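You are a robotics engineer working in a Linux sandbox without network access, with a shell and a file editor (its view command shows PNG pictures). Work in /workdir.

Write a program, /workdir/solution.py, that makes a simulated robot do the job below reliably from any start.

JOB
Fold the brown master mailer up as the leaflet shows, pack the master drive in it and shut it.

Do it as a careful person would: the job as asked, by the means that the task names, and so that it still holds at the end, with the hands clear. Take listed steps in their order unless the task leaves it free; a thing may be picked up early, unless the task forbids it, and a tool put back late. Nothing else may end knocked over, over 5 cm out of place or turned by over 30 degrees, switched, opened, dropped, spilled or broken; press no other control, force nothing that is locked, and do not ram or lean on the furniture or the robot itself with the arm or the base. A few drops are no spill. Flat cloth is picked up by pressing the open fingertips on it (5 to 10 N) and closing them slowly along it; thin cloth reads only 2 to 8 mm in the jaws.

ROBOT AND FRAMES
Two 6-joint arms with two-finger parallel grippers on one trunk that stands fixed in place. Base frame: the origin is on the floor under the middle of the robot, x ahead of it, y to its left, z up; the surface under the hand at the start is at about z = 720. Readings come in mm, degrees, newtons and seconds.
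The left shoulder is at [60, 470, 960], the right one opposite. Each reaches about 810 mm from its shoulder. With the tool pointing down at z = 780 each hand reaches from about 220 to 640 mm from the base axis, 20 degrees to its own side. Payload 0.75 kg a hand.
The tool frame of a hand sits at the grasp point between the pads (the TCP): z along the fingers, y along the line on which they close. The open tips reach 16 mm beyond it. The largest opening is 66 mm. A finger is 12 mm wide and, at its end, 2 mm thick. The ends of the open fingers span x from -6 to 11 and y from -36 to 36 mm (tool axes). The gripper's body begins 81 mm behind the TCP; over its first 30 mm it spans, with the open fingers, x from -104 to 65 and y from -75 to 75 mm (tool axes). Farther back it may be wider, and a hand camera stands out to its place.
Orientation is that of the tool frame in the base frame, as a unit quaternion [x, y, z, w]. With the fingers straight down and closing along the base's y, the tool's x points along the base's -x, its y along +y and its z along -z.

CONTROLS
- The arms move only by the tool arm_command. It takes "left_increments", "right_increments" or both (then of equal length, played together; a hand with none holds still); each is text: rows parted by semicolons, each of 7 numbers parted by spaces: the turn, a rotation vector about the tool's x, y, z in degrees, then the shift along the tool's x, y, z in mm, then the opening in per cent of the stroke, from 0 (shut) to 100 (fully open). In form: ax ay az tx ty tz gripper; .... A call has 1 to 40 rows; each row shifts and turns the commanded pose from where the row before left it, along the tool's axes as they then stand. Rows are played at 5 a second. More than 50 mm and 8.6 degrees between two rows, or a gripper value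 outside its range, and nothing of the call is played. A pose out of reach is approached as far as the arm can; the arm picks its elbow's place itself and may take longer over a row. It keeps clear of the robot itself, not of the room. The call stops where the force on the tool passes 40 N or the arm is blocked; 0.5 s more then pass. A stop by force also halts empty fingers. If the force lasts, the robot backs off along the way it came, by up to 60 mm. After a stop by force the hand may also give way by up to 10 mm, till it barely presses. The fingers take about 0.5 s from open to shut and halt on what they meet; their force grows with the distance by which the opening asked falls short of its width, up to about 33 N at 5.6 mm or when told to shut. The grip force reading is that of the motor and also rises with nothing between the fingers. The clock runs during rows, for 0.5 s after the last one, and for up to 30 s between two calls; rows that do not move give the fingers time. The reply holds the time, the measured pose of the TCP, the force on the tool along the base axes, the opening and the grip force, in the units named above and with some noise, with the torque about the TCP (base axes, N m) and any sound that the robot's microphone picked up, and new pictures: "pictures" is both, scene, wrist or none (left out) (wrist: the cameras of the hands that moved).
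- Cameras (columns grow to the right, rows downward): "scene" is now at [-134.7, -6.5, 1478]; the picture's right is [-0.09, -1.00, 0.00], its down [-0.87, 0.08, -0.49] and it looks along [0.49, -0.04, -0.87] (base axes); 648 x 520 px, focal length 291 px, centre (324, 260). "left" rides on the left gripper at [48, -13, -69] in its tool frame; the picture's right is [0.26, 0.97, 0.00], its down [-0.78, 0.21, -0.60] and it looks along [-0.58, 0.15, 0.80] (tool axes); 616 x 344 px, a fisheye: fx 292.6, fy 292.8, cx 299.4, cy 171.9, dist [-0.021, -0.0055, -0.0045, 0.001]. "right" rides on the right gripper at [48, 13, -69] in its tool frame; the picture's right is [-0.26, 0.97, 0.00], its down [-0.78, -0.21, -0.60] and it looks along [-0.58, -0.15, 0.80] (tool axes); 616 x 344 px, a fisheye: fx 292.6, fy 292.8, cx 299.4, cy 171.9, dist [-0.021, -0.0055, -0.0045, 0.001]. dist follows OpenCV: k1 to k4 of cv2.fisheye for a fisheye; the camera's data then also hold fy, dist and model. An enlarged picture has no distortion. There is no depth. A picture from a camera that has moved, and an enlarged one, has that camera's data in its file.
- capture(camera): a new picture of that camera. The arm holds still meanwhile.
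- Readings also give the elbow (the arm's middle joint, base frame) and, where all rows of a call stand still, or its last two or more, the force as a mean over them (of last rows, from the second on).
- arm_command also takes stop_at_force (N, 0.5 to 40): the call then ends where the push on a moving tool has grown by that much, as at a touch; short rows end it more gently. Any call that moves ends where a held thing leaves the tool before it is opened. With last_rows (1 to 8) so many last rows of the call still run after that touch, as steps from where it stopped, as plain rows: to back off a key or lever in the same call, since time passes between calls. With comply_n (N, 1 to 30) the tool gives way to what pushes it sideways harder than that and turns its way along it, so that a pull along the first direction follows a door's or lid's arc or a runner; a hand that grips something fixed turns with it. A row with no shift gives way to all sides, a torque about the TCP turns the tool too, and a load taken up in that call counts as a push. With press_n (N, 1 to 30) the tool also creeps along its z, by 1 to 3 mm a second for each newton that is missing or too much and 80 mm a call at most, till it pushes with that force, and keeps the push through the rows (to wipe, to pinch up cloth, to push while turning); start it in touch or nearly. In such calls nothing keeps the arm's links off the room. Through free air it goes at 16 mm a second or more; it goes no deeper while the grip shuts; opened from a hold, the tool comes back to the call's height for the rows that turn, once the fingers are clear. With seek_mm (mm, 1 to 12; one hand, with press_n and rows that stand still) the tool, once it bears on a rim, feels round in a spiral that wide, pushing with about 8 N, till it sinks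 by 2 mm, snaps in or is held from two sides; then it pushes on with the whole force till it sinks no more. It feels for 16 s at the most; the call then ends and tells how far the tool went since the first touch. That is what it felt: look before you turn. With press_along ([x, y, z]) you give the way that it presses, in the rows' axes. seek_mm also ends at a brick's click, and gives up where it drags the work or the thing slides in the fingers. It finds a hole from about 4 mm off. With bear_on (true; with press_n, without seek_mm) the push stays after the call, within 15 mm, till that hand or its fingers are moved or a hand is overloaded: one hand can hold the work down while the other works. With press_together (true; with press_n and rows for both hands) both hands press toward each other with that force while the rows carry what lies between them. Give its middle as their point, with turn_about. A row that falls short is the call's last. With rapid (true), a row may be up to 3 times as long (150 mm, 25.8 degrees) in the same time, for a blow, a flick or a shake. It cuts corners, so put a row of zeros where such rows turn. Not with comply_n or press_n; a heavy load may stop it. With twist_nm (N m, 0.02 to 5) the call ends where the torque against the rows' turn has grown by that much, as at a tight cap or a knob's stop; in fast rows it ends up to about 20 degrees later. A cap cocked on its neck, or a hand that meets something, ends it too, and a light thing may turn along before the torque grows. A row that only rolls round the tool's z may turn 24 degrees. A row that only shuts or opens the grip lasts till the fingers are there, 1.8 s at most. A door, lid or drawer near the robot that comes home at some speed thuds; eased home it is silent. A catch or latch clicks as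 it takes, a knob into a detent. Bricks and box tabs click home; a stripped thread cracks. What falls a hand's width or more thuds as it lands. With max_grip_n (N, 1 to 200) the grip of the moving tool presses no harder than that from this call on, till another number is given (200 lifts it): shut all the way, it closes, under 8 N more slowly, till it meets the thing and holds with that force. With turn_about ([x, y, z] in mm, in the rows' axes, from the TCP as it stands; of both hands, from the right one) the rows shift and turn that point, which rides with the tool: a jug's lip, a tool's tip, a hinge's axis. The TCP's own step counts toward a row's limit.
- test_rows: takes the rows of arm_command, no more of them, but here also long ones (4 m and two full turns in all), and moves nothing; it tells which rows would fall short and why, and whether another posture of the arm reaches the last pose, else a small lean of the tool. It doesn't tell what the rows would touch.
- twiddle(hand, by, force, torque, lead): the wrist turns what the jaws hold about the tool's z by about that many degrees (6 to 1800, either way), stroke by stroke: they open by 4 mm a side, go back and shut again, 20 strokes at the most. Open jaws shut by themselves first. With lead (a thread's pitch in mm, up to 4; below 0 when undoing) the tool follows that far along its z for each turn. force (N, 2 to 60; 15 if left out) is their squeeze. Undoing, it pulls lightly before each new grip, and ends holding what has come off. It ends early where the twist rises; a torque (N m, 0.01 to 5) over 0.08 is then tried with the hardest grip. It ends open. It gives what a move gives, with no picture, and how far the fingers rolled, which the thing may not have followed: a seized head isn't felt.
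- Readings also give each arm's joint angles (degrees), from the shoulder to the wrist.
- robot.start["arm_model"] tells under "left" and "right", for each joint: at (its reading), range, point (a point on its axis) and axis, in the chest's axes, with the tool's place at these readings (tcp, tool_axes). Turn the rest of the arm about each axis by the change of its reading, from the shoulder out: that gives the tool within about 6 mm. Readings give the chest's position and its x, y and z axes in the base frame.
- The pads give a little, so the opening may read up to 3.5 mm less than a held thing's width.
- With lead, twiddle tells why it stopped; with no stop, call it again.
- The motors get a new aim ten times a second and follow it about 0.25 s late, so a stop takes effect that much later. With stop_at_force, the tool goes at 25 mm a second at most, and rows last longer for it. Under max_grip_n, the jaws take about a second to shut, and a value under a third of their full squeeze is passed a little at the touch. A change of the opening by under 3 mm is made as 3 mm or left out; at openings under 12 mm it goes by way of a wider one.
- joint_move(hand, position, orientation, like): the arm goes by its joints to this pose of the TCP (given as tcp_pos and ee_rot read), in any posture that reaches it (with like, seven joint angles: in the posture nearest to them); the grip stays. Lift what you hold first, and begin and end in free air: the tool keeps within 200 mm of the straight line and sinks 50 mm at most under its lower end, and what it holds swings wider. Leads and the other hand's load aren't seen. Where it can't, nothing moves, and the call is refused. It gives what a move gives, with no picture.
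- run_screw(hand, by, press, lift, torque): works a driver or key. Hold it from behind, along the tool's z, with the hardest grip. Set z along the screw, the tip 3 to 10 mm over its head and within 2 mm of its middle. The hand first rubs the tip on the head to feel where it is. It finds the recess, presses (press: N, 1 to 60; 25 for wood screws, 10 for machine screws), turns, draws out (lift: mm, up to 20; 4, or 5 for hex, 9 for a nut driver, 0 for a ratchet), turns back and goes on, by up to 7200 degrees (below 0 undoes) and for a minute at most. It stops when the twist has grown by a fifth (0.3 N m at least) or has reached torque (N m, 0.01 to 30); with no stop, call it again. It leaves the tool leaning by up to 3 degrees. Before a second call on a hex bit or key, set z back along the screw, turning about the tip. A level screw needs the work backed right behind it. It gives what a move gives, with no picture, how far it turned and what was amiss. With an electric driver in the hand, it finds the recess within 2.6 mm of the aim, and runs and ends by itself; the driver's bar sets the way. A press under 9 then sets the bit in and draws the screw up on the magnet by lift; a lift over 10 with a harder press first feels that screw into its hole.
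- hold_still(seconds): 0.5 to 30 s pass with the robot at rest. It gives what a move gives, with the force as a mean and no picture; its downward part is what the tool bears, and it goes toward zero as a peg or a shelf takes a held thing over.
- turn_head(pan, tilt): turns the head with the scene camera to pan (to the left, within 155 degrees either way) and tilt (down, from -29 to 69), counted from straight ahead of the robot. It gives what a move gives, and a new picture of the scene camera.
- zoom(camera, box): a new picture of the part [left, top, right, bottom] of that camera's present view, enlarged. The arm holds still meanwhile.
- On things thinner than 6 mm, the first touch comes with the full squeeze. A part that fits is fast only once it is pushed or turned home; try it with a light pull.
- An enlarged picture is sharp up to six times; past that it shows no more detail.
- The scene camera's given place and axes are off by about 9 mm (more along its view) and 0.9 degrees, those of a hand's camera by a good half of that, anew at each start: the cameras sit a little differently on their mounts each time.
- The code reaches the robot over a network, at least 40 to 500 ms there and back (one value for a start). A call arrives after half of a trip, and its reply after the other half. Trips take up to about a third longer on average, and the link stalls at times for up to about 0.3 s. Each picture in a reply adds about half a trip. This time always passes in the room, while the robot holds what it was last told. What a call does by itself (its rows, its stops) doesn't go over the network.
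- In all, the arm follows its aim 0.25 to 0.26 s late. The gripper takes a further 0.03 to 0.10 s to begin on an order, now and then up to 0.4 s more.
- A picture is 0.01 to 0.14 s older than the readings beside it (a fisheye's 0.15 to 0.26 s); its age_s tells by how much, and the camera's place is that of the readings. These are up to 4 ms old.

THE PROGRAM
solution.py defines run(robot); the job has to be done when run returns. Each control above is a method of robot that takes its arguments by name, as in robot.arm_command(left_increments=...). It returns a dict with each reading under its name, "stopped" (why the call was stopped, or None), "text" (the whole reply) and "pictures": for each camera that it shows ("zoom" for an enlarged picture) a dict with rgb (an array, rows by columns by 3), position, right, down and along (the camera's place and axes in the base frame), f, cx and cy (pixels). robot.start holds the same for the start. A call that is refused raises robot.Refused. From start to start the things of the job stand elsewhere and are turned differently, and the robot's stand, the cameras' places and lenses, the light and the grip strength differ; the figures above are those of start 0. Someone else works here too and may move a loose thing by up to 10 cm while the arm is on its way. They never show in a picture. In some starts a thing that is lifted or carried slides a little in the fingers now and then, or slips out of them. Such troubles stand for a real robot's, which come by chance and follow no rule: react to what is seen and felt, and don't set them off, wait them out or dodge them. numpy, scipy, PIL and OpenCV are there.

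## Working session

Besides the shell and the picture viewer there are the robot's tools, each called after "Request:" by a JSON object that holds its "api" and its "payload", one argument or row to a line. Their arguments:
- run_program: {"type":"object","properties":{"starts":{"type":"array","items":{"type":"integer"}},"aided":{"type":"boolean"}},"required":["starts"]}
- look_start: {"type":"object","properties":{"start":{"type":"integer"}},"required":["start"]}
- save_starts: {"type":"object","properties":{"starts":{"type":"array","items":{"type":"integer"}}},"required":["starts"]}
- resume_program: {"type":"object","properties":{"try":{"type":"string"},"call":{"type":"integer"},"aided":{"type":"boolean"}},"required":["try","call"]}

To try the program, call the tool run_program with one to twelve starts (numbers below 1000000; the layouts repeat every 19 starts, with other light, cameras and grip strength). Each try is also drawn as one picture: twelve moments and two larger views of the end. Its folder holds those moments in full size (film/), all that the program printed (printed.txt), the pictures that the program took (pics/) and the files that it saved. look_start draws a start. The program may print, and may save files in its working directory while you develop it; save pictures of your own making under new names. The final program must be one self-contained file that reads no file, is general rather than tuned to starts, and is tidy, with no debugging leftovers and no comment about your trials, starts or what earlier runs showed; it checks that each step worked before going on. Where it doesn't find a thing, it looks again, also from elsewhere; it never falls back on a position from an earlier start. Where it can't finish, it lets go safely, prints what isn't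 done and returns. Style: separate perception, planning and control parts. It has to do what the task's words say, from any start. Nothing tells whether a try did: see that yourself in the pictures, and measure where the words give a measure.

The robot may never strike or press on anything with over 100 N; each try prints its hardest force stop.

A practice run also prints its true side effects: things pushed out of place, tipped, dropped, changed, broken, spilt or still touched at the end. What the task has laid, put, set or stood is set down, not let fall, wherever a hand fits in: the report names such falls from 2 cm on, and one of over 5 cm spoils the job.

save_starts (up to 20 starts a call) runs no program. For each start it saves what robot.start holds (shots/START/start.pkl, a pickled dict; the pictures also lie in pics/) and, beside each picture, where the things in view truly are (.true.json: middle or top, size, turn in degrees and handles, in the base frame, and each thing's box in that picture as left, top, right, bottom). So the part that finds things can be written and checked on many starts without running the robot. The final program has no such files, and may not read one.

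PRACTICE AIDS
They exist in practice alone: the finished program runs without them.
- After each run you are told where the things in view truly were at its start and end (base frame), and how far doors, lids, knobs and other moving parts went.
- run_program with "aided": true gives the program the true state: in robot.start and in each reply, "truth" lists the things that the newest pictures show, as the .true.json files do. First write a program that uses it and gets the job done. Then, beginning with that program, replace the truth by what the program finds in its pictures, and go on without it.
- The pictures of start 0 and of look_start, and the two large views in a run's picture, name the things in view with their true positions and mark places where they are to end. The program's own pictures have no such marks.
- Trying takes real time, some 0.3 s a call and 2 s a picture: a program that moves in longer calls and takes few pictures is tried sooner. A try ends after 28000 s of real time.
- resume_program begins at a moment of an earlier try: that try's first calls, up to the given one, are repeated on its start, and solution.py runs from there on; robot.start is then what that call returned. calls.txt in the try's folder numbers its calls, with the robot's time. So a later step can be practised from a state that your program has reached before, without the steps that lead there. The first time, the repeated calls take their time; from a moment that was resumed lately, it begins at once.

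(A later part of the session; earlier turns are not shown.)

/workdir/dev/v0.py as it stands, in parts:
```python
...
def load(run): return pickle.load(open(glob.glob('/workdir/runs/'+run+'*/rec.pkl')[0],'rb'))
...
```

```bash
cd /workdir; cat dev/rep.py dev/lo.py dev/v0.py dev/v1.py dev/mon.py; cat /tmp/b.py
```

```text
# local replica of robot + blank (design aid)
import mujoco, pickle, json, sys, os
for _f in ('a_math','b_model','c_arm'): exec(open('/workdir/src/%s.py'%_f).read())
from scipy.spatial import ConvexHull
def pname(n): return n if isinstance(n,str) else ('l ' if n[1]<0 else 'r ')+n[0]
TN={'front':'front wall','back':'back wall','lid':'lid','tuck':'tuck flap','front ear':'front ear','back ear':'back ear','outer':'outer wall','top':'wall top','inner':'inner wall','wing':'lid wing'}
def tname(n): return 'brown master mailer '+(TN[n] if isinstance(n,str) else HAND[n[1]]+' '+TN[n[0]])
def S(v): return ' '.join('%.6f'%x for x in np.ravel(v))
def quat(R): q=Rotation.from_matrix(R).as_quat(); return S([q[3],*q[:3]])
LEN={'front':170,'back':170,'lid':154,'tuck':143,'front ear':48,'back ear':48,'outer':116,'top':109,'inner':109,'wing':100}
class Refused(Exception): pass
class Replica:
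    Refused=Refused
    def __init__(s,start=12,pose=None,drive=None,ang={},seed=0,err=0.,kcrease=2.8e-5,mucard=.5):
        st=pickle.load(open('/workdir/shots/%d/start.pkl'%start,'rb')); tr={x['name']:x for x in json.load(open('/workdir/shots/%d/pics/000_scene.true.json'%start))['things']}
        s.rng=np.random.default_rng(seed); b=tr['brown master mailer']; d=tr['master drive']
        pose=pose or (*b['centre'][:2],b['yaw']); drive=drive or (*d['centre'][:2],d['yaw'])
        s.kin={h:Kinematics(st['arm_model'][h],np.array([0,0,960.])) for h in ('left','right')}
        meshes=[]; 
        def mesh(V): meshes.append('<mesh name="m%d" vertex="%s"/>'%(len(meshes),S(np.array(V)/1000))); return 'm%d'%(len(meshes)-1)
        def body(n):
            par,p,o,out=PANELS[n]; out=np.array(out,float); k=n if isinstance(n,str) else n[0]
            parts=[out]
            if k=='inner': parts=[out[np.abs(out[:,0])<199]]
            if 'ear' in k: out[:,1]=np.sign(out[:,1])*np.maximum(np.abs(out[:,1]),62.5)
            if k=='front': parts=[out[(out[:,0]>9)],out[out[:,0]<-9],np.array([(-10,-56.5),(10,-56.5),(10,-100),(-10,-100)])]; parts[0]=np.r_[parts[0],[[10,-56.5]]]; parts[1]=np.r_[parts[1],[[-10,-56.5]]]
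            x='<body name="%s"'%pname(n)+(' pos="%s" quat="%s"><freejoint name="box"/>'%(S([pose[0]/1e3,pose[1]/1e3,.72]),quat(turn((0,0,1),pose[2])[:3,:3])) if par is None else
               '><joint name="%s" pos="%s" axis="%s" armature="4e-5" damping=".004" stiffness="%f" frictionloss="%f" solreffriction=".004 1" solimpfriction=".999 .9999 .001"/>'%(pname(n),S([p[0]/1e3,p[1]/1e3,.0015]),S([o[1],-o[0],0]),kcrease*LEN[k]*57.3,kcrease*LEN[k]*7.5))
            for i,P in enumerate(parts): x+='<geom name="%s#%d" type="mesh" mesh="%s" density="170" friction="%f .002 .0001" rgba=".75 .55 .33 1"/>'%(pname(n),i,mesh([(*q,z) for q in P for z in (0,3)]),mucard)
            return x+''.join(body(c) for c in PANELS if PANELS[c][0]==n)+'</body>'
        def box(nm,x,y,z,c='.25 .25 .28'): return '<geom name="%s" type="box" pos="%s" size="%s" rgba="%s 1" mass=".05" friction=".6 .002 .0001"/>'%(nm,S([np.mean(a)/1e3 for a in (x,y,z)]),S([abs(a[1]-a[0])/2e3 for a in (x,y,z)]),c)
        arms='';act=''; s.mount={}
        for h,K in s.kin.items():
            x=''
            for j in range(6):
                x+='<body name="%s%d" gravcomp="1"><joint name="%s%d" pos="%s" axis="%s" armature="%f" damping="%f" solreffriction=".004 1" solimpfriction=".98 .99 .001" frictionloss=".1"/><inertial pos="%s" mass=".3" diaginertia=".001 .001 .001"/>'%(h,j,h,j,S(K.points[j]/1e3),S(K.axes[j]),[.1,.3,.2,.03,.03,.02][j],STIFFNESS[j]*57.3e-3*.09,S(K.points[j]/1e3))
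                if j in(1,2,4): x+='<geom name="%s link%d" type="capsule" fromto="%s" size="%f" rgba=".3 .3 .35 1"/>'%(h,j,S([K.points[j]/1e3,(K.points[{1:2,2:4}[j]] if j<4 else (K.points[4]+K.points[5])/2)/1e3]),.028)
                act+='<position name="%s%d" joint="%s%d" kp="%f"/>'%(h,j,h,j,STIFFNESS[j]*57.3e-3)
            E=frame(spin(err*s.rng.normal(0,1,3)*[.6,.6,3]),err*s.rng.normal(0,1,3)*[1.2,1.2,.8]); s.mount[h]=E; T=K.tool@E
            x+='<body name="%s tool" gravcomp="1" pos="%s" quat="%s">'%(h,S(T[:3,3]/1e3),quat(T[:3,:3]))
            x+=box(h+' rail',(-25,25),(-75,75),(-100,-75))+box(h+' motor',(-25,25),(-28,28),(-140,-100))+box(h+' d405',(-113,-60),(-22,22),(-142,-98),'.6 .6 .65')+box(h+' mount',(-60,-25),(-18,18),(-130,-100))+box(h+' cam',(25,65),(-22,22),(-93,-70),'.2 .3 .6')
            for g in (1,-1):
                x+='<body name="%s f%d" gravcomp="1"><joint name="%s f%d" type="slide" axis="0 %d 0" range="0 .033" armature=".5" damping="60"/>'%(h,g,h,g,g)
                sec=[(16,-2,10,0,2),(0,-6,13,0,9),(-50,-24,33,5.5,29),(-75,-24,33,8,30)]
                for i in range(3): x+='<geom name="%s finger%d_%d" type="mesh" mesh="%s" mass=".02" friction="1 .005 .0001" condim="4" rgba=".15 .15 .15 1"/>'%(h,g,i,mesh([(a,g*b,z) for z,x0,x1,y0,y1 in sec[i:i+2] for a in (x0,x1) for b in (y0,y1)]))
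                x+='</body>'
            act+='<position name="%s g" joint="%s f1" kp="24000" forcerange="-66 66"/>'%(h,h)
            arms+=x+'</body>'*7
        xml='''<mujoco><compiler angle="radian"/><option timestep=".001" integrator="implicitfast" cone="elliptic" impratio="100"/>
<default><geom solref=".004 1" solimp=".98 .999 .0005"/></default><asset>%s</asset><worldbody>
<geom name="table" type="plane" pos="0 0 .72" size="1 1 .1" friction=".5 .002 .0001" rgba=".45 .6 .45 1"/>%s%s%s%s
<body name="drive" pos="%s" quat="%s"><freejoint name="drive"/><geom name="drive" type="box" size=".048 .027 .0105" mass=".12" friction=".5 .002 .0001" rgba="1 .45 .1 1"/></body></worldbody>
<contact>%s</contact><equality>%s</equality><actuator>%s</actuator></mujoco>'''
        card=body('base')
        xml=xml%(''.join(meshes),box('platform',(-100,178),(-380,380),(760,833),'.5 .5 .5'),box('leaflet',(625,630),(-500,500),(720,960),'.9 .9 .85'),card,arms,S([drive[0]/1e3,drive[1]/1e3,.7306]),quat(turn((0,0,1),drive[2])[:3,:3]),
            ''.join('<exclude body1="%s f1" body2="%s f-1"/><exclude body1="%s4" body2="%s tool"/><exclude body1="%s2" body2="%s4"/>'%((h,)*6) for h in s.kin),''.join('<joint joint1="%s f1" joint2="%s f-1" solref=".004 1"/>'%(h,h) for h in s.kin),act)
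        m=s.m=mujoco.MjModel.from_xml_string(xml); d=s.d=mujoco.MjData(m)
        s.cr=[n for n in PANELS if n!='base']; s.cq=np.array([m.joint(pname(n)).qposadr[0] for n in s.cr]); s.cj=np.array([m.joint(pname(n)).id for n in s.cr]); s.a0=np.array([ang.get(n,0.) for n in s.cr],float); d.qpos[s.cq]=np.radians(s.a0)
        s.jq={h:m.joint(h+'0').qposadr[0] for h in s.kin}; s.jd={h:m.joint(h+'0').dofadr[0] for h in s.kin}; s.ja={h:m.actuator(h+'0').id for h in s.kin}
        s.cmd={h:K.tool.copy() for h,K in s.kin.items()}; s.q={h:K.home.copy() for h,K in s.kin.items()}; s.g={h:66. for h in s.kin}; s.gs=dict(s.g); s.latched=set(); s.events=[]; s.touch={}; s.old={}; s.peak=0
        for h in s.kin: d.qpos[s.jq[h]+6:s.jq[h]+8]=.033; s.aim(h,s.q[h]); s.fric(h)
        s.owner=[m.geom(i).name.split(' ')[0] if m.geom(i).name.split(' ')[0] in s.kin else None for i in range(m.ngeom)]
        s.film=[]; s.wait(.3); s.start=s.reply(); s.start['arm_model']=st['arm_model']; s.start['pictures']=st['pictures']
    def aim(s,h,q): s.d.ctrl[s.ja[h]:s.ja[h]+6]=np.radians(q-s.kin[h].home)
    def fric(s,h):
        sag,band=s.kin[h].droop(s.q[h]); i=s.jd[h]; s.d.qfrc_applied[i:i+6]=sag*STIFFNESS/1e3; s.m.dof_frictionloss[i:i+6]=band*STIFFNESS/1e3
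    def tick(s):
        d=s.d
        for h in s.kin: s.gs[h]+=np.clip(s.g[h]-s.gs[h],-2.6,2.6); d.ctrl[s.ja[h]+6]=(s.gs[h] if s.gs[h]>0 else -3)/2e3
        a=np.degrees(d.qpos[s.cq]); e=a-s.a0; y=np.where(e*s.a0>=0,17+.626*np.abs(s.a0),17+.2*np.abs(s.a0)); ov=np.abs(e)-y
        s.a0+=np.sign(e)*(np.maximum(ov,0)*.02/4.5/1.626+np.maximum(ov-9,0)/1.626*.3)
        sp=s.a0.copy()
        for sd_ in (LEFT,RIGHT):
            ii=[s.cr.index((k,sd_)) for k in ('outer','top','inner')]
            if sd_ not in s.latched and abs(a[ii[0]]-90)<8 and abs(a[ii].sum()-270)<4: s.latched.add(sd_); s.events.append('click'); s.m.jnt_stiffness[s.cj[ii]]=3
            if sd_ in s.latched: sp[ii]=90
        s.m.qpos_spring[s.cq]=np.radians(sp); mujoco.mj_step(s.m,d,20)
    def forces(s):
        F={h:np.zeros(3) for h in s.kin}; f=np.zeros(6); d=s.d
        for i in range(d.ncon):
            c=d.contact[i]; o=s.owner[c.geom1],s.owner[c.geom2]
            if not(o[0] or o[1]): continue
            mujoco.mj_contactForce(s.m,d,i,f); w=c.frame.reshape(3,3).T@f[:3]
            if o[0]: F[o[0]]-=w
            if o[1]: F[o[1]]+=w
            if f[0]>.3:
                n=[s.m.geom(g).name.split('#')[0] for g in (c.geom1,c.geom2)]; n=[x.replace('left ','L.').replace('right ','R.').replace('finger1_','f+').replace('finger-1_','f-') for x in n]
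                n=[x[:-1] if x[2:4] in('f+','f-') else x for x in n]; k='/'.join(n if o[0] else n[::-1]); s.touch[k]=max(s.touch.get(k,0),f[0])
        return F
    def wait(s,t):
        for i in range(int(t/.02)): s.tick()
    def read(s,h): return np.degrees(s.d.qpos[s.jq[h]:s.jq[h]+6])+s.kin[h].home
    def bpose(s,n): b=s.d.body(n); return frame(b.xmat.reshape(3,3),b.xpos*1e3)
    def truth(s):
        T=s.bpose('base'); out=[dict(name='brown master mailer',centre=list(apply(T,[0,0,1.5])),yaw=round(yaw_of(T),1),tilt=round(np.degrees(np.arccos(min(1,T[2,2])))))]
        D=s.bpose('drive'); out.append(dict(name='master drive',centre=list(D[:3,3]),yaw=yaw_of(D),tilt=round(np.degrees(np.arccos(min(1,D[2,2]))))))
        for n,i in zip(s.cr,s.cq):
            p=PANELS[n][1]; v={'back ear':83.5,'front ear':-83.5}.get(n[0],p[1])
            out.append(dict(name=tname(n),now=np.degrees(s.d.qpos[i]),pivot=list(apply(s.bpose(pname(n)),[p[0],v,1.5]))))
        return out
    def reply(s,stopped=None):
        F=s.forces(); r=dict(stopped=stopped,time=s.d.time,truth=s.truth(),pictures={},text=' '.join(s.events+([stopped] if stopped else [])+['%s:%.0f'%kv for kv in s.touch.items() if kv[0] not in s.old or kv[1]>s.old[kv[0]]*1.4+2])); s.events=[]; s.old=s.touch; s.touch={}
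        r['chest position']=[0,0,960.]
        for h,K in s.kin.items():
            q=s.read(h); T=K.chain(q)[0]
            r.update({h+'_tcp_pos':list(T[:3,3]),h+'_ee_rot':list(Rotation.from_matrix(T[:3,:3]).as_quat()),h+'_wrist_force':list(F[h]),h+'_opening':s.d.qpos[s.jq[h]+6]*2e3,h+'_joint angles':list(np.insert(q,2,0))})
        s.film.append(s.d.qpos.copy()); return r
    def follow(s,Q,G,dt=.2):
        n=int(round(dt/.02)); F0=s.forces()
        for i in range(len(next(iter(Q.values())))):
            for h in Q:
                if G: s.g[h]=G[h][i]
            for k in range(n):
                for h in Q: s.aim(h,s.q[h]+(Q[h][i]-s.q[h])*(k+1)/n)
                s.tick()
                if k%3==2:
                    F=s.forces(); f=max(np.linalg.norm(F[h]) for h in Q); s.peak=max(s.peak,f)
                    if f>40:
                        for h in Q: s.q[h]=s.read(h); s.cmd[h]=s.kin[h].chain(s.q[h])[0]; s.aim(h,s.q[h])
                        s.wait(.5); return s.reply('force')
            for h in Q: s.q[h]=Q[h][i]; s.fric(h)
        s.wait(.7); return s.reply()
    def arm_command(s,pictures='none',**kw):
        Q={};G={}
        for h,K in s.kin.items():
            if h+'_increments' not in kw: continue
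            rows=np.array([[float(x) for x in r.split()] for r in kw[h+'_increments'].split(';')]); q=s.q[h]; Q[h]=[]; G[h]=rows[:,6]*.66
            if len(rows)>40 or np.linalg.norm(rows[:,:3],axis=1).max()>8.6 or np.linalg.norm(rows[:,3:6],axis=1).max()>50: raise Refused('rows')
            for r in rows:
                s.cmd[h]=s.cmd[h]@frame(spin(r[:3]),r[3:6]); q,e=K.solve(s.cmd[h],q)
                if e>.5 or (q<K.limits[:,0]).any() or (q>K.limits[:,1]).any(): s.events.append('LIMIT %s %s'%(h,q.round()))
                q=np.clip(q,*K.limits.T); Q[h].append(q)
        return s.follow(Q,G)
    def joint_move(s,hand,position,orientation,like=None):
        T=frame(Rotation.from_quat(orientation).as_matrix(),position); K=s.kin[hand]; q,e=K.solve(T,np.array(like)[JOINTS] if like is not None else s.q[hand])
        if e>.5 or (q<K.limits[:,0]).any() or (q>K.limits[:,1]).any(): raise Refused('joint_move %s'%q.round())
        s.cmd[hand]=T; n=int(np.abs(q-s.q[hand]).max()/12)+4
        return s.follow({hand:[s.q[hand]+(q-s.q[hand])*(i+1)/n for i in range(n)]},None)
    def hold_still(s,seconds): s.wait(seconds); return s.reply()
    def capture(s,camera): r=s.reply(); r['pictures']={'scene':s.start['pictures']['scene']}; return r
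    def zoom(s,camera,box): return s.reply()
    def turn_head(s,pan,tilt): return s.capture('scene')
    def render(s,k,eye=(-260,-330,300),at=(0,0,50),f=1.25,w=440,h=330):
        d=mujoco.MjData(s.m); d.qpos[:]=s.film[k]; mujoco.mj_kinematics(s.m,d); b=d.body('base'); T=on_table(*b.xpos[:2]*1e3,yaw_of(b.xmat.reshape(3,3)))
        E=apply(T,eye); z=unit(apply(T,at)-E); x=unit(np.cross(z,[0,0,1])); y=np.cross(z,x); X,Y=np.meshgrid(np.arange(w)-w/2,np.arange(h)-h/2)
        V=z*f*w+X[...,None]*x+Y[...,None]*y; V/=np.linalg.norm(V,axis=2,keepdims=True); gid=np.zeros(w*h,np.int32); D=np.zeros(w*h); N=np.zeros(w*h*3)
        s.m.geom_group[s.m.geom('platform').id]=3; s.m.geom_group[s.m.geom('leaflet').id]=3
        mujoco.mj_multiRay(s.m,d,E/1e3,V.ravel(),np.array([1,1,1,0,0,0],np.uint8),1,-1,gid,D,N,w*h,10.)
        N=N.reshape(h,w,3); gid=gid.reshape(h,w); im=s.m.geom_rgba[gid][...,:3]*(.55+.45*np.abs(N@unit([-.5,.3,.8])))[...,None]+.05
        bid=s.m.geom_bodyid[gid]; ed=(bid!=np.roll(bid,1,0))|(bid!=np.roll(bid,1,1)); im[ed]*=.3
        im=(np.clip(im,0,1)*255).astype(np.uint8)[...,::-1].copy(); cv2.putText(im,str(k),(4,16),0,.55,(255,255,255),2); return im
    def sheet(s,ks,n=3,**kw):
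        ims=[s.render(k,**kw) for k in ks]
        while len(ims)%n: ims.append(ims[0]*0)
        cv2.imwrite('/workdir/pics/t.png',np.vstack([np.hstack(ims[i:i+n]) for i in range(0,len(ims),n)]))
# usage: python3 dev/lo.py "code"   (r = replica is made by the code)
import sys
exec(open('/workdir/dev/rep.py').read())
for _f in ('src/e_plan.py','src/f_rig.py','dev/harness.py','dev/sk.py','dev/x.py','dev/cal.py'): exec(compile(open('/workdir/'+_f).read(),_f,'exec'))
ECHO=True
def job(*a,**k):
    global r,J
    r=Replica(*a,**k); J=Job(Rec(r)); return J
try: exec(sys.argv[1])
except Trouble as e: print('TROUBLE',e)
if len(sys.argv)>2: exec(sys.argv[2])
import pickle,glob,sys,time
for _f in ('src/a_math.py','src/b_model.py','src/c_arm.py','src/d_see.py','src/e_plan.py','dev/harness.py'): exec(open('/workdir/'+_f).read())
from scipy.optimize import minimize
def load(run): return pickle.load(open(glob.glob('/workdir/runs/'+run+'*/rec.pkl')[0],'rb'))
def tool(r,h): return frame(Rotation.from_quat(r[h+'_ee_rot']).as_matrix(),r[h+'_tcp_pos'])
def sheet(ims,n,name='t'):
    ims=list(ims)
    while len(ims)%n: ims.append(ims[0]*0)
    cv2.imwrite('/workdir/pics/%s.png'%name,np.vstack([np.hstack(ims[i:i+n]) for i in range(0,len(ims),n)])[...,::-1])

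def draw(V,rgb,solids,k=1,col=(255,0,255)):
    W,N=outline_samples(V,solids,3); P=W@V.project(np.vstack(solids))
    for p in P: cv2.circle(rgb,tuple((((p+.5)*k-.5)*16).astype(int)),8,col,-1,cv2.LINE_AA,4)
    return rgb
def truecam(L):
    Z=[r['pictures']['zoom'] for n,k,r in L if n=='zoom']; TM=true_pose(L[0][2]); pal=Palette(View(Z[0])); V=View(Z[1]); c=apply(TM,(0,70,0)); S=mailer_solids(TM,{})
    sc,P0=search(V,pal.card(V),mailer_solids(np.eye(4),{}),TM,50,range(-4,5,2)); M0=P0@inverse(TM)
    M=lambda x:shift(*(c+x[:3]))@frame(spin(x[3:]))@shift(*-c)@M0
    x,d,q=fit_outline(V,pal.card(V),lambda x:[apply(M(x),s) for s in S],[10,10,10,.7,.7,2],(10,6,4,3))
    return inverse(M(x)),pal,x,d,q
def zooms(L):
    out=[]; last=L[0][2]
    for n,k,r in L:
        if 'left_ee_rot' in r: last=r
        if n=='zoom': out.append({**last,**r})
    return out
exec(open('/workdir/dev/v0.py').read())
def block(x,y,z): return np.array([(a,b,c) for a in x for b in y for c in z],float)
def taper(sec,g,o): return np.array([(a,g*(b+o),z) for z,x0,x1,y0,y1 in sec for a in (x0,x1) for b in (y0,y1)],float)
SH=np.array([-2,10,0,2, -13,21,1,16.])
def tipsec(sh): return [(16,*sh[:4]),(-20,*sh[4:])]
def body(o): return [taper([(-20,-13,21,1,16),(-50,-26,35,3,30),(-78,-26,35,5,32)],g,o) for g in (1,-1)]+[block((-27,27),(-76,76),(-102,-70)),block((-30,30),(-30,30),(-230,-100)),block((-115,-25),(-24,24),(-144,-96)),block((25,66),(-22,22),(-93,-62))]
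def measure(V,T,o,sh=SH,reach=22,pre=np.eye(4)):
    T=pre@T; tips=[taper(tipsec(sh),g,o) for g in (1,-1)]; S=tips+body(o)
    W,N=outline_samples(V,[apply(T,s) for s in S],2); loc=W@np.vstack(S); P=V.project(apply(T,loc)); sc=V.scale(T[:3,3]); lg=np.log(V.light+8); out=[]
    R=int(reach*sc); G=np.stack(np.mgrid[-R:R+1,-R:R+1],-1).astype(float)
    for k in range(2):
        m=(W[:,8*k:8*k+8].sum(1)>.5)&(loc[:,2]>-14)
        if m.sum()<12: continue
        p,n=P[m],N[m]; ev=np.linalg.eigvalsh(n.T@n)
        if ev[0]<3 or (loc[m,2]>10).sum()<6: continue
        Q=p[:,None,None]+G; nn=n[:,None,None]
        s=np.clip(sample(lg,Q+2*nn)-sample(lg,Q-2*nn),-.2,.5).mean(0)
        i=np.unravel_index(s.argmax(),s.shape); out.append(dict(k=k,shift=G[i],score=s.max()*2,loc=loc[m],W=W[m][:,8*k:8*k+8],n=n,p=p+G[i],sc=sc))
        off=np.arange(-4,4.1,.25); pr=sample(V.light,out[-1]['p'][:,None]+off[:,None]*n[:,None]); g=pr[:,4:]-pr[:,:-4]; j=g.argmax(1)
        out[-1]['edge']=out[-1]['p']+off[j+2][:,None]*n; out[-1]['ok']=g.max(1)>7
    return out
import sys,glob,cv2,numpy as np
d=sorted(glob.glob('/workdir/runs/'+sys.argv[1]+'*'))[-1]
fs=[f for f in sorted(glob.glob(d+'/pics/*.png')) if not f.split('/')[-1].startswith('000')]
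if len(sys.argv)>2 and sys.argv[2]: fs=[f for f in fs if any(k in f.split('/')[-1] for k in sys.argv[2].split(','))]
if len(sys.argv)>3: fs=eval('fs['+sys.argv[3]+']')
n=3 if len(fs)<=9 else 4
w=520 if n==3 else 460; h=int(w*.8); ims=[]
for f in fs:
    im=cv2.imread(f); s=min(w/im.shape[1],h/im.shape[0]); im=cv2.resize(im,None,fx=s,fy=s,interpolation=cv2.INTER_AREA)
    o=np.zeros((h,w,3),np.uint8); o[:im.shape[0],:im.shape[1]]=im[:h,:w]; cv2.putText(o,f.split('/')[-1][:-4],(4,16),0,.55,(255,255,0),2); ims.append(o)
while len(ims)%n: ims.append(ims[0]*0)
cv2.imwrite('/workdir/pics/t.png',np.vstack([np.hstack(ims[i:i+n]) for i in range(0,len(ims),n)]))
exec(open('/workdir/dev/v1.py').read())
from scipy.optimize import least_squares
np.set_printoptions(precision=2)
D=[m for m in pickle.load(open('/tmp/D.pkl','rb')) if m['score']>.85]; arms=sorted({(m['st'],m['h']) for m in D})
def proj(cam,P): q=apply(np.linalg.inv(cam[0]),P); return q[...,:2]/q[...,2:]*cam[1]+cam[2]
def basis(m,mode,P):
    pose,ax,pt=m['chain']; B=[np.cross(ax[j],P-pt[j])*np.pi/180 for j in range(6)]; one=np.ones((len(P),1))
    lever=np.array([cross((.7*pt[4]+.3*pose[:3,3] if j<3 else pose[:3,3])-pt[j],(0,0,-1))@ax[j] for j in range(6)])
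    lv5=cross(apply(pose,(-90,0,-120))-pt[5],(0,0,-1))@ax[5]
    out=list(B); sp=[1,1,1,1.5,1.5,3]
    if 't' in mode: out+=[one*pose[:3,k] for k in range(3)]; sp+=[3,3,2]
    if 'b' in mode: out+=[one*np.eye(3)[k] for k in range(3)]; sp+=[3,3,3]
    if 'g' in mode: out+=[B[j]*lever[j]/(400 if j<3 else 150) for j in (1,2,3,4)]; sp+=[.5,.5,1,1]
    if 's' in mode: out+=[B[j]*np.tanh(lever[j]/15) for j in (3,4)]+[B[5]*np.tanh(lv5/10)]; sp+=[1,1,2]
    if 'k' in mode: out+=[B[j]*(m['q'][j]-[45,40,80,40,50,0][j])/90 for j in range(6)]; sp+=[1]*5+[2]
    return np.array(out),np.array(sp,float)
for mode in sys.argv[1].split(','):
    rows=[];rhs=[];ids=[]
    for n,m in enumerate(D):
        ok=m['ok']; P=apply(m['T'],m['loc'][ok]); B,sp=basis(m,mode,P); N=m['n'][ok]; p0=proj(m['cam'],P)
        Jm=lambda d:((proj(m['cam'],P+d*.01)-p0)*N).sum(1)/.01/m['sc']
        A=np.zeros((len(P),8+len(arms)*len(sp))); a=arms.index((m['st'],m['h']))
        for k in range(8):
            sh=SH.copy(); sh[k]+=1; A[:,k]=Jm((m['W'][ok]@(taper(tipsec(sh),(1,-1)[m['k']],0)-taper(tipsec(SH),(1,-1)[m['k']],0)))@m['T'][:3,:3].T)
        for k in range(len(sp)): A[:,8+a*len(sp)+k]=Jm(B[k])
        w=np.sqrt(4/len(P)); rows.append(A*w); rhs.append(((m['edge'][ok]-p0)*N).sum(1)/m['sc']*w); ids+=[(n,w)]*len(P)
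    A=np.vstack(rows); b=np.concatenate(rhs); ids=np.array(ids); S=np.r_[[2]*8,np.tile(sp,len(arms))]; w=np.ones(len(b))
    for it in range(30):
        x=np.linalg.solve((A.T*w)@A+np.diag(1/S**2),(A.T*w)@b); r=(b-A@x)/ids[:,1]; w=1/(1+(r/max(1.2,8-it))**2)
    print('mode',mode,'median',np.median(np.abs(r)).round(2),'shape',SH+x[:8])
    for a,k in enumerate(arms):
        e=[]
        for n,m in enumerate(D):
            if (m['st'],m['h'])==k: N=m['n'][m['ok']]; e.append(np.linalg.norm(np.linalg.lstsq(N,r[ids[:,0]==n],rcond=None)[0]))
        print(' ',k,x[8+a*len(sp):8+(a+1)*len(sp)].round(1),'res %.1f %.1f'%(np.median(e),np.percentile(e,85)))
```

View /workdir/start0/pics/000_scene.png

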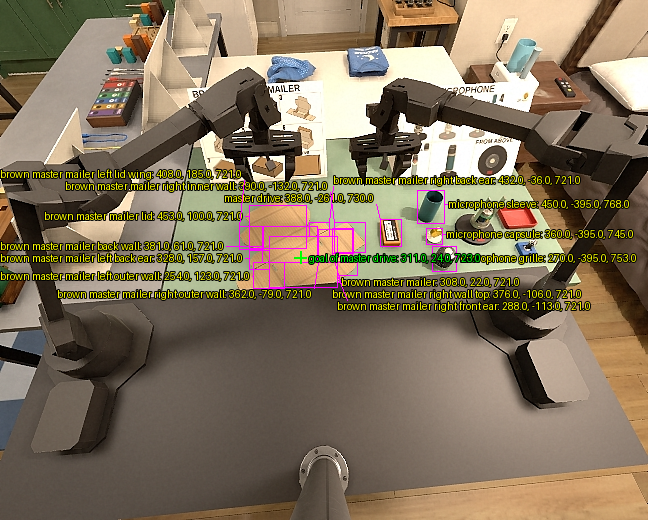

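```bash
cd /workdir; ls runs; ls runs/034*/pics | wc -l; cat runs/034*/out.txt | cut -c1-170 | head -190
```

```text
002_start0
003_start8
004_start12
004_start5
005_start12
005_start3
005_start6
006_start14
007_start14
008_start14
009_start14
010_start14
011_start14
012_start14
013_start14
014_start14
015_start14
016_start14
017_start14
018_start14
019_start14
020_start12
021_start12
022_start12
023_start12
024_start12
025_start12
026_start12
027_start12
028_start12
029_start12
030_start12
031_start12
032_start12
033_start12
034_start12
035_start12
036_start12
037_start12
038_start12
038_start14
038_start8
038_start9
24
1 1 join (315 104 -88) 
2 2 join 
3 0 capt 
!! differs 4
4 8 back_wall |l -127 174 98 e -2 -2 -2 F 1 1 -0 o66 |r 57 171 100 e -1 1 0 F -3 4 -1 o0 
5 10 hold |r 58 170 22 e 0 0 1 F -3 4 -2 o0 
6 13 hold (316 104 -88) |r 58 169 3 e 0 0 -0 F -2 3 -24 o0 
7 14 pry |l -128 172 13 e -3 -4 -2 F 1 1 -1 o66 
8 16 pry |l -126 177 -1 e -1 1 0 F 4 5 -11 o66 
!! differs 9
9 23 pry (316 105 -88) lw=7 |l -124 173 -0 e 0 -2 -2 F 0 0 -1 o66 |r 58 169 4 e 0 1 0 F -4 2 -25 o0 
10 28 pry (317 106 -88) lw=66 |l -91 172 26 e 5 -2 -0 F 5 3 -1 o66 |r 58 169 3 e 0 1 -0 F -5 2 -25 o0 
11 36 back_wall lw=32 |l -130 141 12 e -1 1 0 F 0 -2 -1 o66 
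12 38 unhold |r 60 169 22 e 1 1 -1 F 4 -4 2 o0 
13 41 hold |r 62 -30 20 e -2 0 -1 F 3 -2 3 o0 
14 44 hold (318 109 -88) |r 63 -31 8 e -4 1 5 F -5 3 -23 o0 
15 46 back_wall |l -95 143 3 e 1 1 0 F 0 2 -1 o66 
!! differs 16
16 49 back_wall (320 108 -89) B=5 lw=36 |l -90 141 15 e -2 3 -0 F 0 2 -2 o2 
17 56 back_wall (320 108 -90) B=47 lid=5 lw=30 |l -90 103 70 e 0 0 -0 F 0 0 2 o2 
18 58 unhold (321 108 -90) |r 67 -32 22 e 0 0 -1 F 2 -2 4 o0 
19 61 back_wall (381 108 -90) |l -90 104 70 e 0 -1 -1 F 0 3 -2 o2 |r 68 -29 22 e 1 0 -1 F -3 2 -2 o0 
20 65 hold (382 109 -90) |r 77 -99 20 e 0 -2 -2 F 2 -1 3 o0 
21 68 hold (383 110 -90) |r 75 -99 7 e -4 -1 4 F -2 1 -33 o0 
22 75 back_wall (358 108 -95) lid=27 lbe=-9 lw=-32 |l -90 0 45 e -4 4 5 F 6 6 -20 o3 
23 84 hold (357 108 -95) lid=21 lbe=-29 
24 0 zoom 
25 92 back_wall (385 108 -92) B=81 lid=-0 lbe=-14 lw=2 |l -91 64 85 e -2 3 -1 F 1 -2 2 o2 
26 95 unhold (385 107 -92) |r 77 -100 22 e -1 -2 -1 F 3 -1 4 o0 
27 97 hold rbe=-14 |r 70 -72 19 e 0 0 -2 F -3 0 -2 o0 
28 100 hold (386 108 -93) B=84 lid=-2 |r 71 -73 7 e -1 0 3 F -6 3 -30 o0 
29 104 back_wall (350 111 -91 t52) B=78 lid=-0 ro=5 F=52 |l -91 -18 156 e -5 3 -5 F 5 -4 8 o2 
30 107 hold (349 111 -91 t52) 
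31 0 zoom 
32 111 back_wall (379 108 -93 t20) ro=4 F=20 |l -91 37 125 e -3 2 -2 F 3 2 -2 o2 
!! differs 33
33 113 back_wall |l -135 33 141 e 0 0 -2 F 0 -3 3 o40 
34 117 back_wall (387 107 -93) ro=1 |r 73 -72 16 e 1 1 -2 F 2 -1 4 o0 
35 119 back_wall |r 136 -59 70 e -1 1 -0 F 2 -1 3 o0 
36 0 capt 
37 121 hold |r 111 7 19 e 1 -2 -3 F -3 2 -1 o0 
38 124 hold (388 108 -93) |r 111 9 3 e 0 1 -1 F -6 4 -25 o0 
39 128 front_wall (387 108 -93) |l -99 -51 129 e 1 -1 -1 F -3 -3 1 o66 
40 130 front_wall |l 65 -81 109 e 1 -1 -1 F 4 1 -1 o66 
41 132 front_wall |l 61 -120 4 e -3 0 -1 F 2 2 -1 o66 
42 137 front_wall (388 108 -93) lfe=-5 rfe=-7 F=141 |l 67 -28 28 e 3 -2 4 F 10 12 -19 o47 
43 146 hold (389 108 -93) lfe=-26 rfe=-26 F=147 
44 0 zoom 
45 150 front_wall (389 109 -93) lfe=-11 rfe=-11 F=87 |l 65 -74 98 e 0 0 0 F 0 -1 3 o64 
46 153 unhold |r 112 7 22 e 1 0 -1 F 2 -3 3 o0 
47 0 capt 
!! differs 48
48 160 grab |l -189 -31 130 e 1 -1 -0 F 1 -3 1 o0 |r 89 -66 112 e -1 0 2 F 0 0 3 o40 
!! differs 49
49 164 grab F=89 |r 41 -58 30 e 0 -1 -4 F 0 0 -6 o2 
50 166 ear |l -112 -91 25 e 0 -2 -1 F 1 2 -2 o0 
!! differs 51
51 172 ear (392 107 -95) lfe=157 |l -58 -42 25 e -8 3 -1 F 4 -1 -4 o0 
52 174 ear lfe=83 |l -106 -23 69 e -1 -2 -1 F 0 0 3 o0 
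53 176 ear |l -116 83 27 e 0 -1 1 F 1 2 -1 o0 
!! differs 54
54 182 ear (391 108 -95) B=70 lbe=158 |l -54 42 27 e -2 4 1 F 1 3 -0 o0 
55 184 ear lbe=83 |l -105 12 68 e 0 1 -2 F -1 -3 3 o0 
56 0 capt 
!! differs 57
57 188 let_go (391 108 -94) F=87 |r 89 -68 113 e -2 -1 -1 F 4 -3 1 o36 
!! differs 58
58 195 grab |l -91 -66 109 e 0 0 -1 F -1 -1 2 o41 |r 189 -31 129 e -1 -1 -1 F 3 -2 1 o0 
!! differs 59
59 199 grab (391 106 -96) |l -39 -59 33 e 1 -2 -1 F 1 2 -9 o2 
60 201 ear |r 114 -90 24 e 2 -1 -2 F -2 1 -2 o0 
!! differs 61
61 206 ear (392 107 -95) B=72 rfe=148 F=89 |r 55 -36 25 e 5 7 -1 F -6 1 -2 o0 
62 209 ear rfe=78 |r 105 -18 69 e 0 1 -1 F 3 -2 3 o0 
63 211 ear |r 116 87 23 e 1 1 -3 F -3 2 -2 o0 
!! differs 64
64 216 ear B=67 rbe=168 |r 56 49 27 e 4 10 1 F -3 2 -2 o0 
65 219 ear (393 107 -95) rbe=88 |r 107 14 69 e 1 2 -1 F 3 -2 4 o0 
66 0 capt 
67 222 straighten (392 107 -95) |r 94 119 88 e -2 -3 -1 F -3 3 -1 o0 
68 224 straighten (393 107 -95) B=91 |r 96 65 110 e 0 1 -0 F 3 -4 2 o0 
69 226 straighten B=88 |r 170 96 106 e 1 4 1 F 3 -3 2 o0 
70 228 side_wall |r 210 -8 10 e 1 0 1 F -1 1 -1 o0 
71 230 side_wall (394 111 -96 t10) lo=6 lt=2 li=2 |l -42 -61 43 e 0 0 -2 F -1 -3 2 o2 
72 232 side_wall |r 185 -6 9 e 2 1 -0 F -2 2 -2 o0 
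!! differs 73
73 234 side_wall (395 109 -96) lo=1 ro=14 rt=8 ri=7 |l -39 -59 32 e -1 1 -2 F 3 1 -8 o2 |r 181 -5 13 e 3 2 -3 F -2 -1 3 o0 
74 242 side_wall (394 107 -96) B=86 rfe=89 ro=87 rt=72 ri=77 |r 65 -9 28 e 8 0 -11 F 8 0 2 o47 
75 245 roll_in (377 42 -91) ri=68 |l -39 -59 33 e -1 1 -1 F 2 2 -1 o2 |r 63 -6 36 e 5 1 -3 F 4 -2 0 o46 
76 247 roll_in (377 41 -91) |l -38 -59 32 e 0 1 -2 F 2 1 -6 o2 
77 250 roll_in (373 38 -92) ro=89 rt=76 ri=94 |r 88 -3 31 e -1 -1 -1 F 6 -2 1 o13 
78 253 roll_in (376 39 -90) rbe=90 ro=90 rt=80 ri=100 F=87 |r 90 -2 33 e 0 6 3 F -6 1 -3 o11 heard: click, click
79 256 roll_in |r 78 -32 83 e 0 1 -0 F 0 1 3 o30 
80 0 capt 
81 260 let_go |l -89 -69 113 e 1 -1 -1 F -2 -3 2 o36 
82 264 grab |l -188 -30 130 e 2 0 -0 F -1 -3 2 o0 |r 90 -66 110 e 0 0 0 F 3 -3 2 o39 
83 268 grab (380 41 -91) B=88 lid=-2 F=89 |r 43 -60 31 e 1 0 -3 F 0 0 -5 o2 
84 270 side_wall |l -209 -9 8 e 0 -1 -1 F 0 1 -1 o0 
85 272 side_wall (383 32 -91 t9) |r 42 -62 44 e 1 1 -1 F 5 -3 4 o2 
86 274 side_wall (384 31 -92 t9) |l -189 -15 9 e 0 0 -0 F 2 2 -2 o0 
87 276 side_wall (383 37 -92) lo=16 lt=10 li=9 |l -182 -15 13 e -1 -1 -3 F 0 -2 3 o0 |r 43 -60 31 e 4 3 -3 F -5 2 -6 o2 
88 284 side_wall (382 39 -92) lbe=89 lfe=89 lo=82 lt=37 li=94 |l -53 -15 41 e 6 -4 2 F -4 1 -9 o46 
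89 288 roll_in (377 43 -92) lo=90 lt=77 li=103 |l -81 -12 32 e 8 -5 -0 F -5 -1 0 o9 
90 290 roll_in (379 43 -92) lt=82 li=99 |l -83 -10 32 e 6 -1 2 F 1 2 -1 o11 heard: click, click
91 292 roll_in (378 44 -91) |l -74 -31 82 e 1 1 -1 F 0 0 3 o30 
92 0 capt 
93 299 wing lid=-4 |l -153 65 177 e 2 1 1 F -1 -1 2 o66 
94 303 wing lid=-2 lw=-3 |l -98 60 122 e 1 -1 -1 F 1 2 -1 o2 
95 310 wing (377 44 -91) lid=-4 lw=101 |l -69 42 127 e 1 1 3 F 3 2 -2 o2 
96 312 hold 
97 318 wing B=90 lw=55 |l -120 60 123 e 1 -2 0 F -1 -1 -2 o66 
98 323 wing (384 37 -95) lid=-0 lw=172 |l -72 55 121 e -9 5 -2 F 6 3 1 o3 
99 326 hold 
100 330 wing (383 38 -94) lid=-2 lw=100 |l -138 48 140 e 1 -1 -1 F -3 -3 2 o66 
101 0 capt 
102 333 grab_side |l -151 -40 149 e -1 -1 -1 F -1 -3 1 o40 
103 338 grab_side (382 39 -93) |l -79 -4 37 e 5 -1 -0 F 0 2 -2 o9 
104 341 let_go (382 40 -94) |r 94 -69 115 e -1 2 1 F 4 -2 1 o36 
105 347 grab_side li=100 |r 192 -25 131 e -1 4 1 F 3 -2 2 o0 
106 348 grab_side (375 42 -90) lt=80 |l -80 -4 37 e 1 0 -0 F 2 1 -8 o8 
107 0 capt 
108 356 wing |r 156 63 175 e 1 3 -0 F -2 3 1 o64 
109 359 wing (376 42 -90) lid=-4 |r 98 61 123 e -1 3 -0 F -5 5 -4 o2 
110 366 wing (375 42 -90) rw=104 |r 76 49 130 e 6 10 6 F -7 2 -6 o2 
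111 368 hold 
112 374 wing rw=57 |r 122 61 122 e 0 1 -1 F -2 3 -1 o66 
113 379 wing (376 42 -90) rw=172 |r 54 62 121 e 1 4 -2 F -1 0 -5 o7 
114 382 hold 
115 386 wing rw=100 |r 131 60 140 e 0 2 -1 F 3 -3 2 o66 
116 0 capt 
117 388 tuck |r 115 75 238 e 0 3 0 F -2 5 1 o66 
118 392 tuck |r 30 70 179 e 0 2 -4 F 1 -2 -4 o2 
119 396 tuck B=87 lid=-74 tuck=116 |r 28 155 93 e -1 2 5 F 1 0 -9 o2 
120 401 hold 
121 0 zoom 
122 405 tuck (375 42 -90) B=89 lid=-43 tuck=67 |r 55 106 200 e 0 0 -1 F 4 -4 0 o40 
123 0 capt 
124 410 pack |l -190 -29 130 e 0 1 0 F 0 4 -1 o0 |r 145 77 221 e 0 0 0 F 2 -3 0 o40 
125 0 capt 
126 414 pack |r 216 138 100 e 0 3 -0 F -3 5 1 o66 
127 415 pack |r 218 137 33 e 2 2 -2 F 0 0 -2 o66 
128 418 pack |r 217 138 5 e 1 3 -1 F -3 3 -2 o50 
129 420 pack |r 216 137 98 e 1 1 -2 F 1 0 3 o50 
130 428 pack |r 171 -7 97 e 1 1 -3 F 4 -4 2 o50 
131 431 pack |r 1 3 73 e 1 1 -2 F -5 3 -0 o50 
132 433 pack |r 2 1 23 e 2 -1 -3 F 1 0 -1 o50 
133 435 pack |r 0 3 8 e -1 2 -0 F -3 1 -8 o50 
134 440 pack (377 42 -90) |r 149 -21 131 e 0 2 1 F 2 -3 2 o0 
135 0 capt 
136 448 close |l -168 59 109 e 2 -1 -1 F 0 3 -1 o0 |r 129 100 183 e -1 2 -0 F -1 2 -0 o0 
137 450 close |r 0 138 171 e 1 0 -2 F -4 7 -1 o0 
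138 455 close (377 42 -89) B=91 lid=-22 |r 2 -19 153 e 2 -1 -6 F 0 1 -0 o0 
139 458 close (368 28 -92) |l -16 68 25 e 0 -1 -3 F -2 -4 3 o0 
140 460 close (367 28 -92) |l -16 68 26 e 0 -2 -2 F -3 -5 4 o0 |r -6 -19 130 e 7 5 -7 F -1 0 -1 o0 
141 461 close (366 26 -92) |l -17 67 25 e 2 -6 -3 F 2 3 -2 o0 |r -13 -23 117 e 8 14 -4 F -4 1 0 o0 
142 463 close (365 23 -93) |l -17 66 24 e 6 -12 -4 F 3 4 -2 o0 |r -10 -20 90 e 12 22 -4 F -2 0 -1 o0 
143 464 close (365 22 -93) lid=-23 |l -16 68 24 e 9 -15 -4 F 3 4 -1 o0 |r -11 -21 88 e 12 23 -2 F 1 0 -2 o0 
144 466 close |l -16 68 24 e 9 -15 -4 F 3 3 -1 o0 |r -13 -24 74 e 10 24 -0 F 1 0 -1 o0 
145 467 close |l -16 69 24 e 9 -15 -4 F 1 4 -2 o0 |r -12 -28 60 e 9 23 1 F 2 0 -0 o0 
146 0 zoom 
147 469 close |l -23 76 26 e 2 -2 -2 F -3 -5 3 o0 |r -20 -70 62 e 0 2 -1 F 5 -2 2 o0 
148 472 close |r -4 -23 109 e 1 4 -1 F -5 2 -0 o0 
149 475 close lid=-25 |r 5 -27 40 e 11 -1 -16 F 1 0 -1 o0 
150 480 hold 
151 484 close |l -197 89 127 e -1 0 -3 F -1 -4 3 o0 |r 172 -4 128 e 1 3 -2 F 3 -3 2 o0 
152 487 hold 
153 0 capt 
154 0 zoom 
```

```bash
cd /workdir; ls runs/034*/pics/*.png runs/037*/pics/*.png | tr '\n' ' '; python3 dev/mon.py 037 zoom "-6:"; python3 - <<'E'
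import json
for s in range(19):
    T=json.load(open('/workdir/shots/%d/pics/000_scene.true.json'%s))['things']
    print(s,[(t['name'].replace('microphone ','')[:7],[round(c) for c in t['centre'][:2]]) for t in T if 'mailer ' not in t['name'] and 'centre' in t and 'goal' not in t['name']])
E
```

```text
runs/034_start12/pics/109_scene.png runs/034_start12/pics/123_scene.png runs/034_start12/pics/134_scene.png runs/034_start12/pics/141_scene.png runs/034_start12/pics/151_scene.png runs/034_start12/pics/156_zoom.png runs/034_start12/pics/158_scene.png runs/034_start12/pics/160_scene.png runs/034_start12/pics/171_scene.png runs/034_start12/pics/183_zoom.png runs/034_start12/pics/190_scene.png runs/034_start12/pics/191_zoom.png runs/037_start12/pics/176_scene.png runs/037_start12/pics/189_zoom.png runs/037_start12/pics/193_zoom.png runs/037_start12/pics/198_zoom.png runs/037_start12/pics/207_scene.png runs/037_start12/pics/208_zoom.png 0 [('brown m', [308, 22]), ('master ', [388, -261]), ('sleeve', [450, -395]), ('grille', [270, -395]), ('capsule', [360, -395])]
1 [('brown m', [373, 126]), ('master ', [246, -168])]
2 [('brown m', [319, 124]), ('master ', [305, -241])]
3 [('brown m', [303, 135]), ('master ', [293, -152])]
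4 [('brown m', [293, 35]), ('master ', [366, -249]), ('sleeve', [400, -445])]
5 [('brown m', [351, -3]), ('master ', [392, -247]), ('sleeve', [450, -445])]
6 [('brown m', [278, 118]), ('master ', [467, -90])]
7 [('brown m', [345, 90]), ('master ', [491, -219])]
8 [('brown m', [368, 140]), ('master ', [410, -192]), ('grille', [270, -295]), ('sleeve', [450, -295]), ('capsule', [360, -295])]
9 [('brown m', [283, 114]), ('master ', [472, -147]), ('sleeve', [400, -345]), ('capsule', [310, -345])]
10 [('brown m', [304, 232]), ('master ', [319, -111]), ('grille', [270, -245])]
11 [('brown m', [286, 143]), ('master ', [261, -158])]
12 [('brown m', [315, 104]), ('master ', [510, -174])]
13 [('brown m', [279, 140]), ('master ', [510, -91]), ('red scr', [410, -635]), ('valve h', [290, -615]), ('valve c', [380, -485]), ('sleeve', [450, -345]), ('capsule', [360, -345])]
14 [('brown m', [320, -19]), ('master ', [306, -287]), ('grille', [270, -445]), ('sleeve', [450, -445]), ('capsule', [360, -445])]
15 [('brown m', [290, 245]), ('master ', [440, 25]), ('red scr', [360, -535]), ('valve h', [240, -515]), ('valve c', [330, -385]), ('leaflet', [639, -385])]
16 [('brown m', [307, 159]), ('master ', [294, -136]), ('sleeve', [400, -295])]
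17 [('brown m', [249, 205]), ('master ', [384, -76])]
18 [('brown m', [339, 217]), ('master ', [331, -109])]
```

View /workdir/pics/t.png

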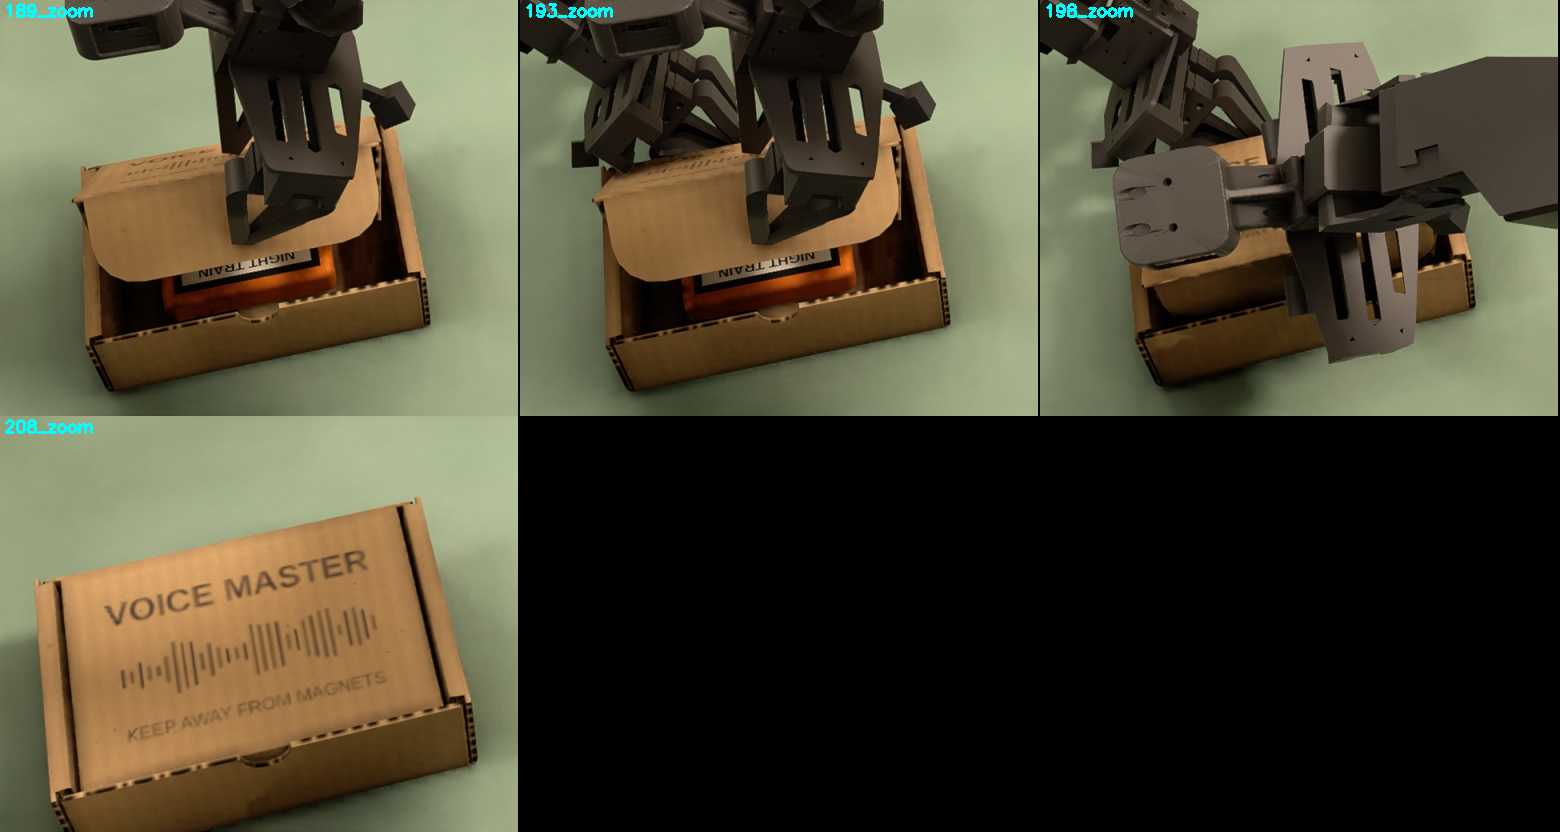

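```bash
cd /workdir; python3 - <<'E'
import pickle,cv2,numpy as np
ims=[]
for s in range(19):
    p=pickle.load(open('shots/%d/start.pkl'%s,'rb'))['pictures']['scene']
    pts=np.array([(x,y,720) for x,y in ((700,560),(700,-640),(150,-640),(150,560))],float)-p['position']
    u=np.stack([pts@p['right'],pts@p['down']],1)/(pts@p['along'])[:,None]*p['f']+(p['cx'],p['cy'])
    H=cv2.getPerspectiveTransform(u.astype('f4'),np.float32([(0,0),(400,0),(400,183),(0,183)]))
    im=cv2.warpPerspective(p['rgb'],H,(400,183)); cv2.putText(im,str(s),(4,176),0,.55,(255,255,0),2); ims.append(im)
ims.append(ims[0]*0)
cv2.imwrite('pics/u.png',np.vstack([np.hstack(ims[i:i+4]) for i in range(0,20,4)])[...,::-1])
E
```

```text
(no output)
```

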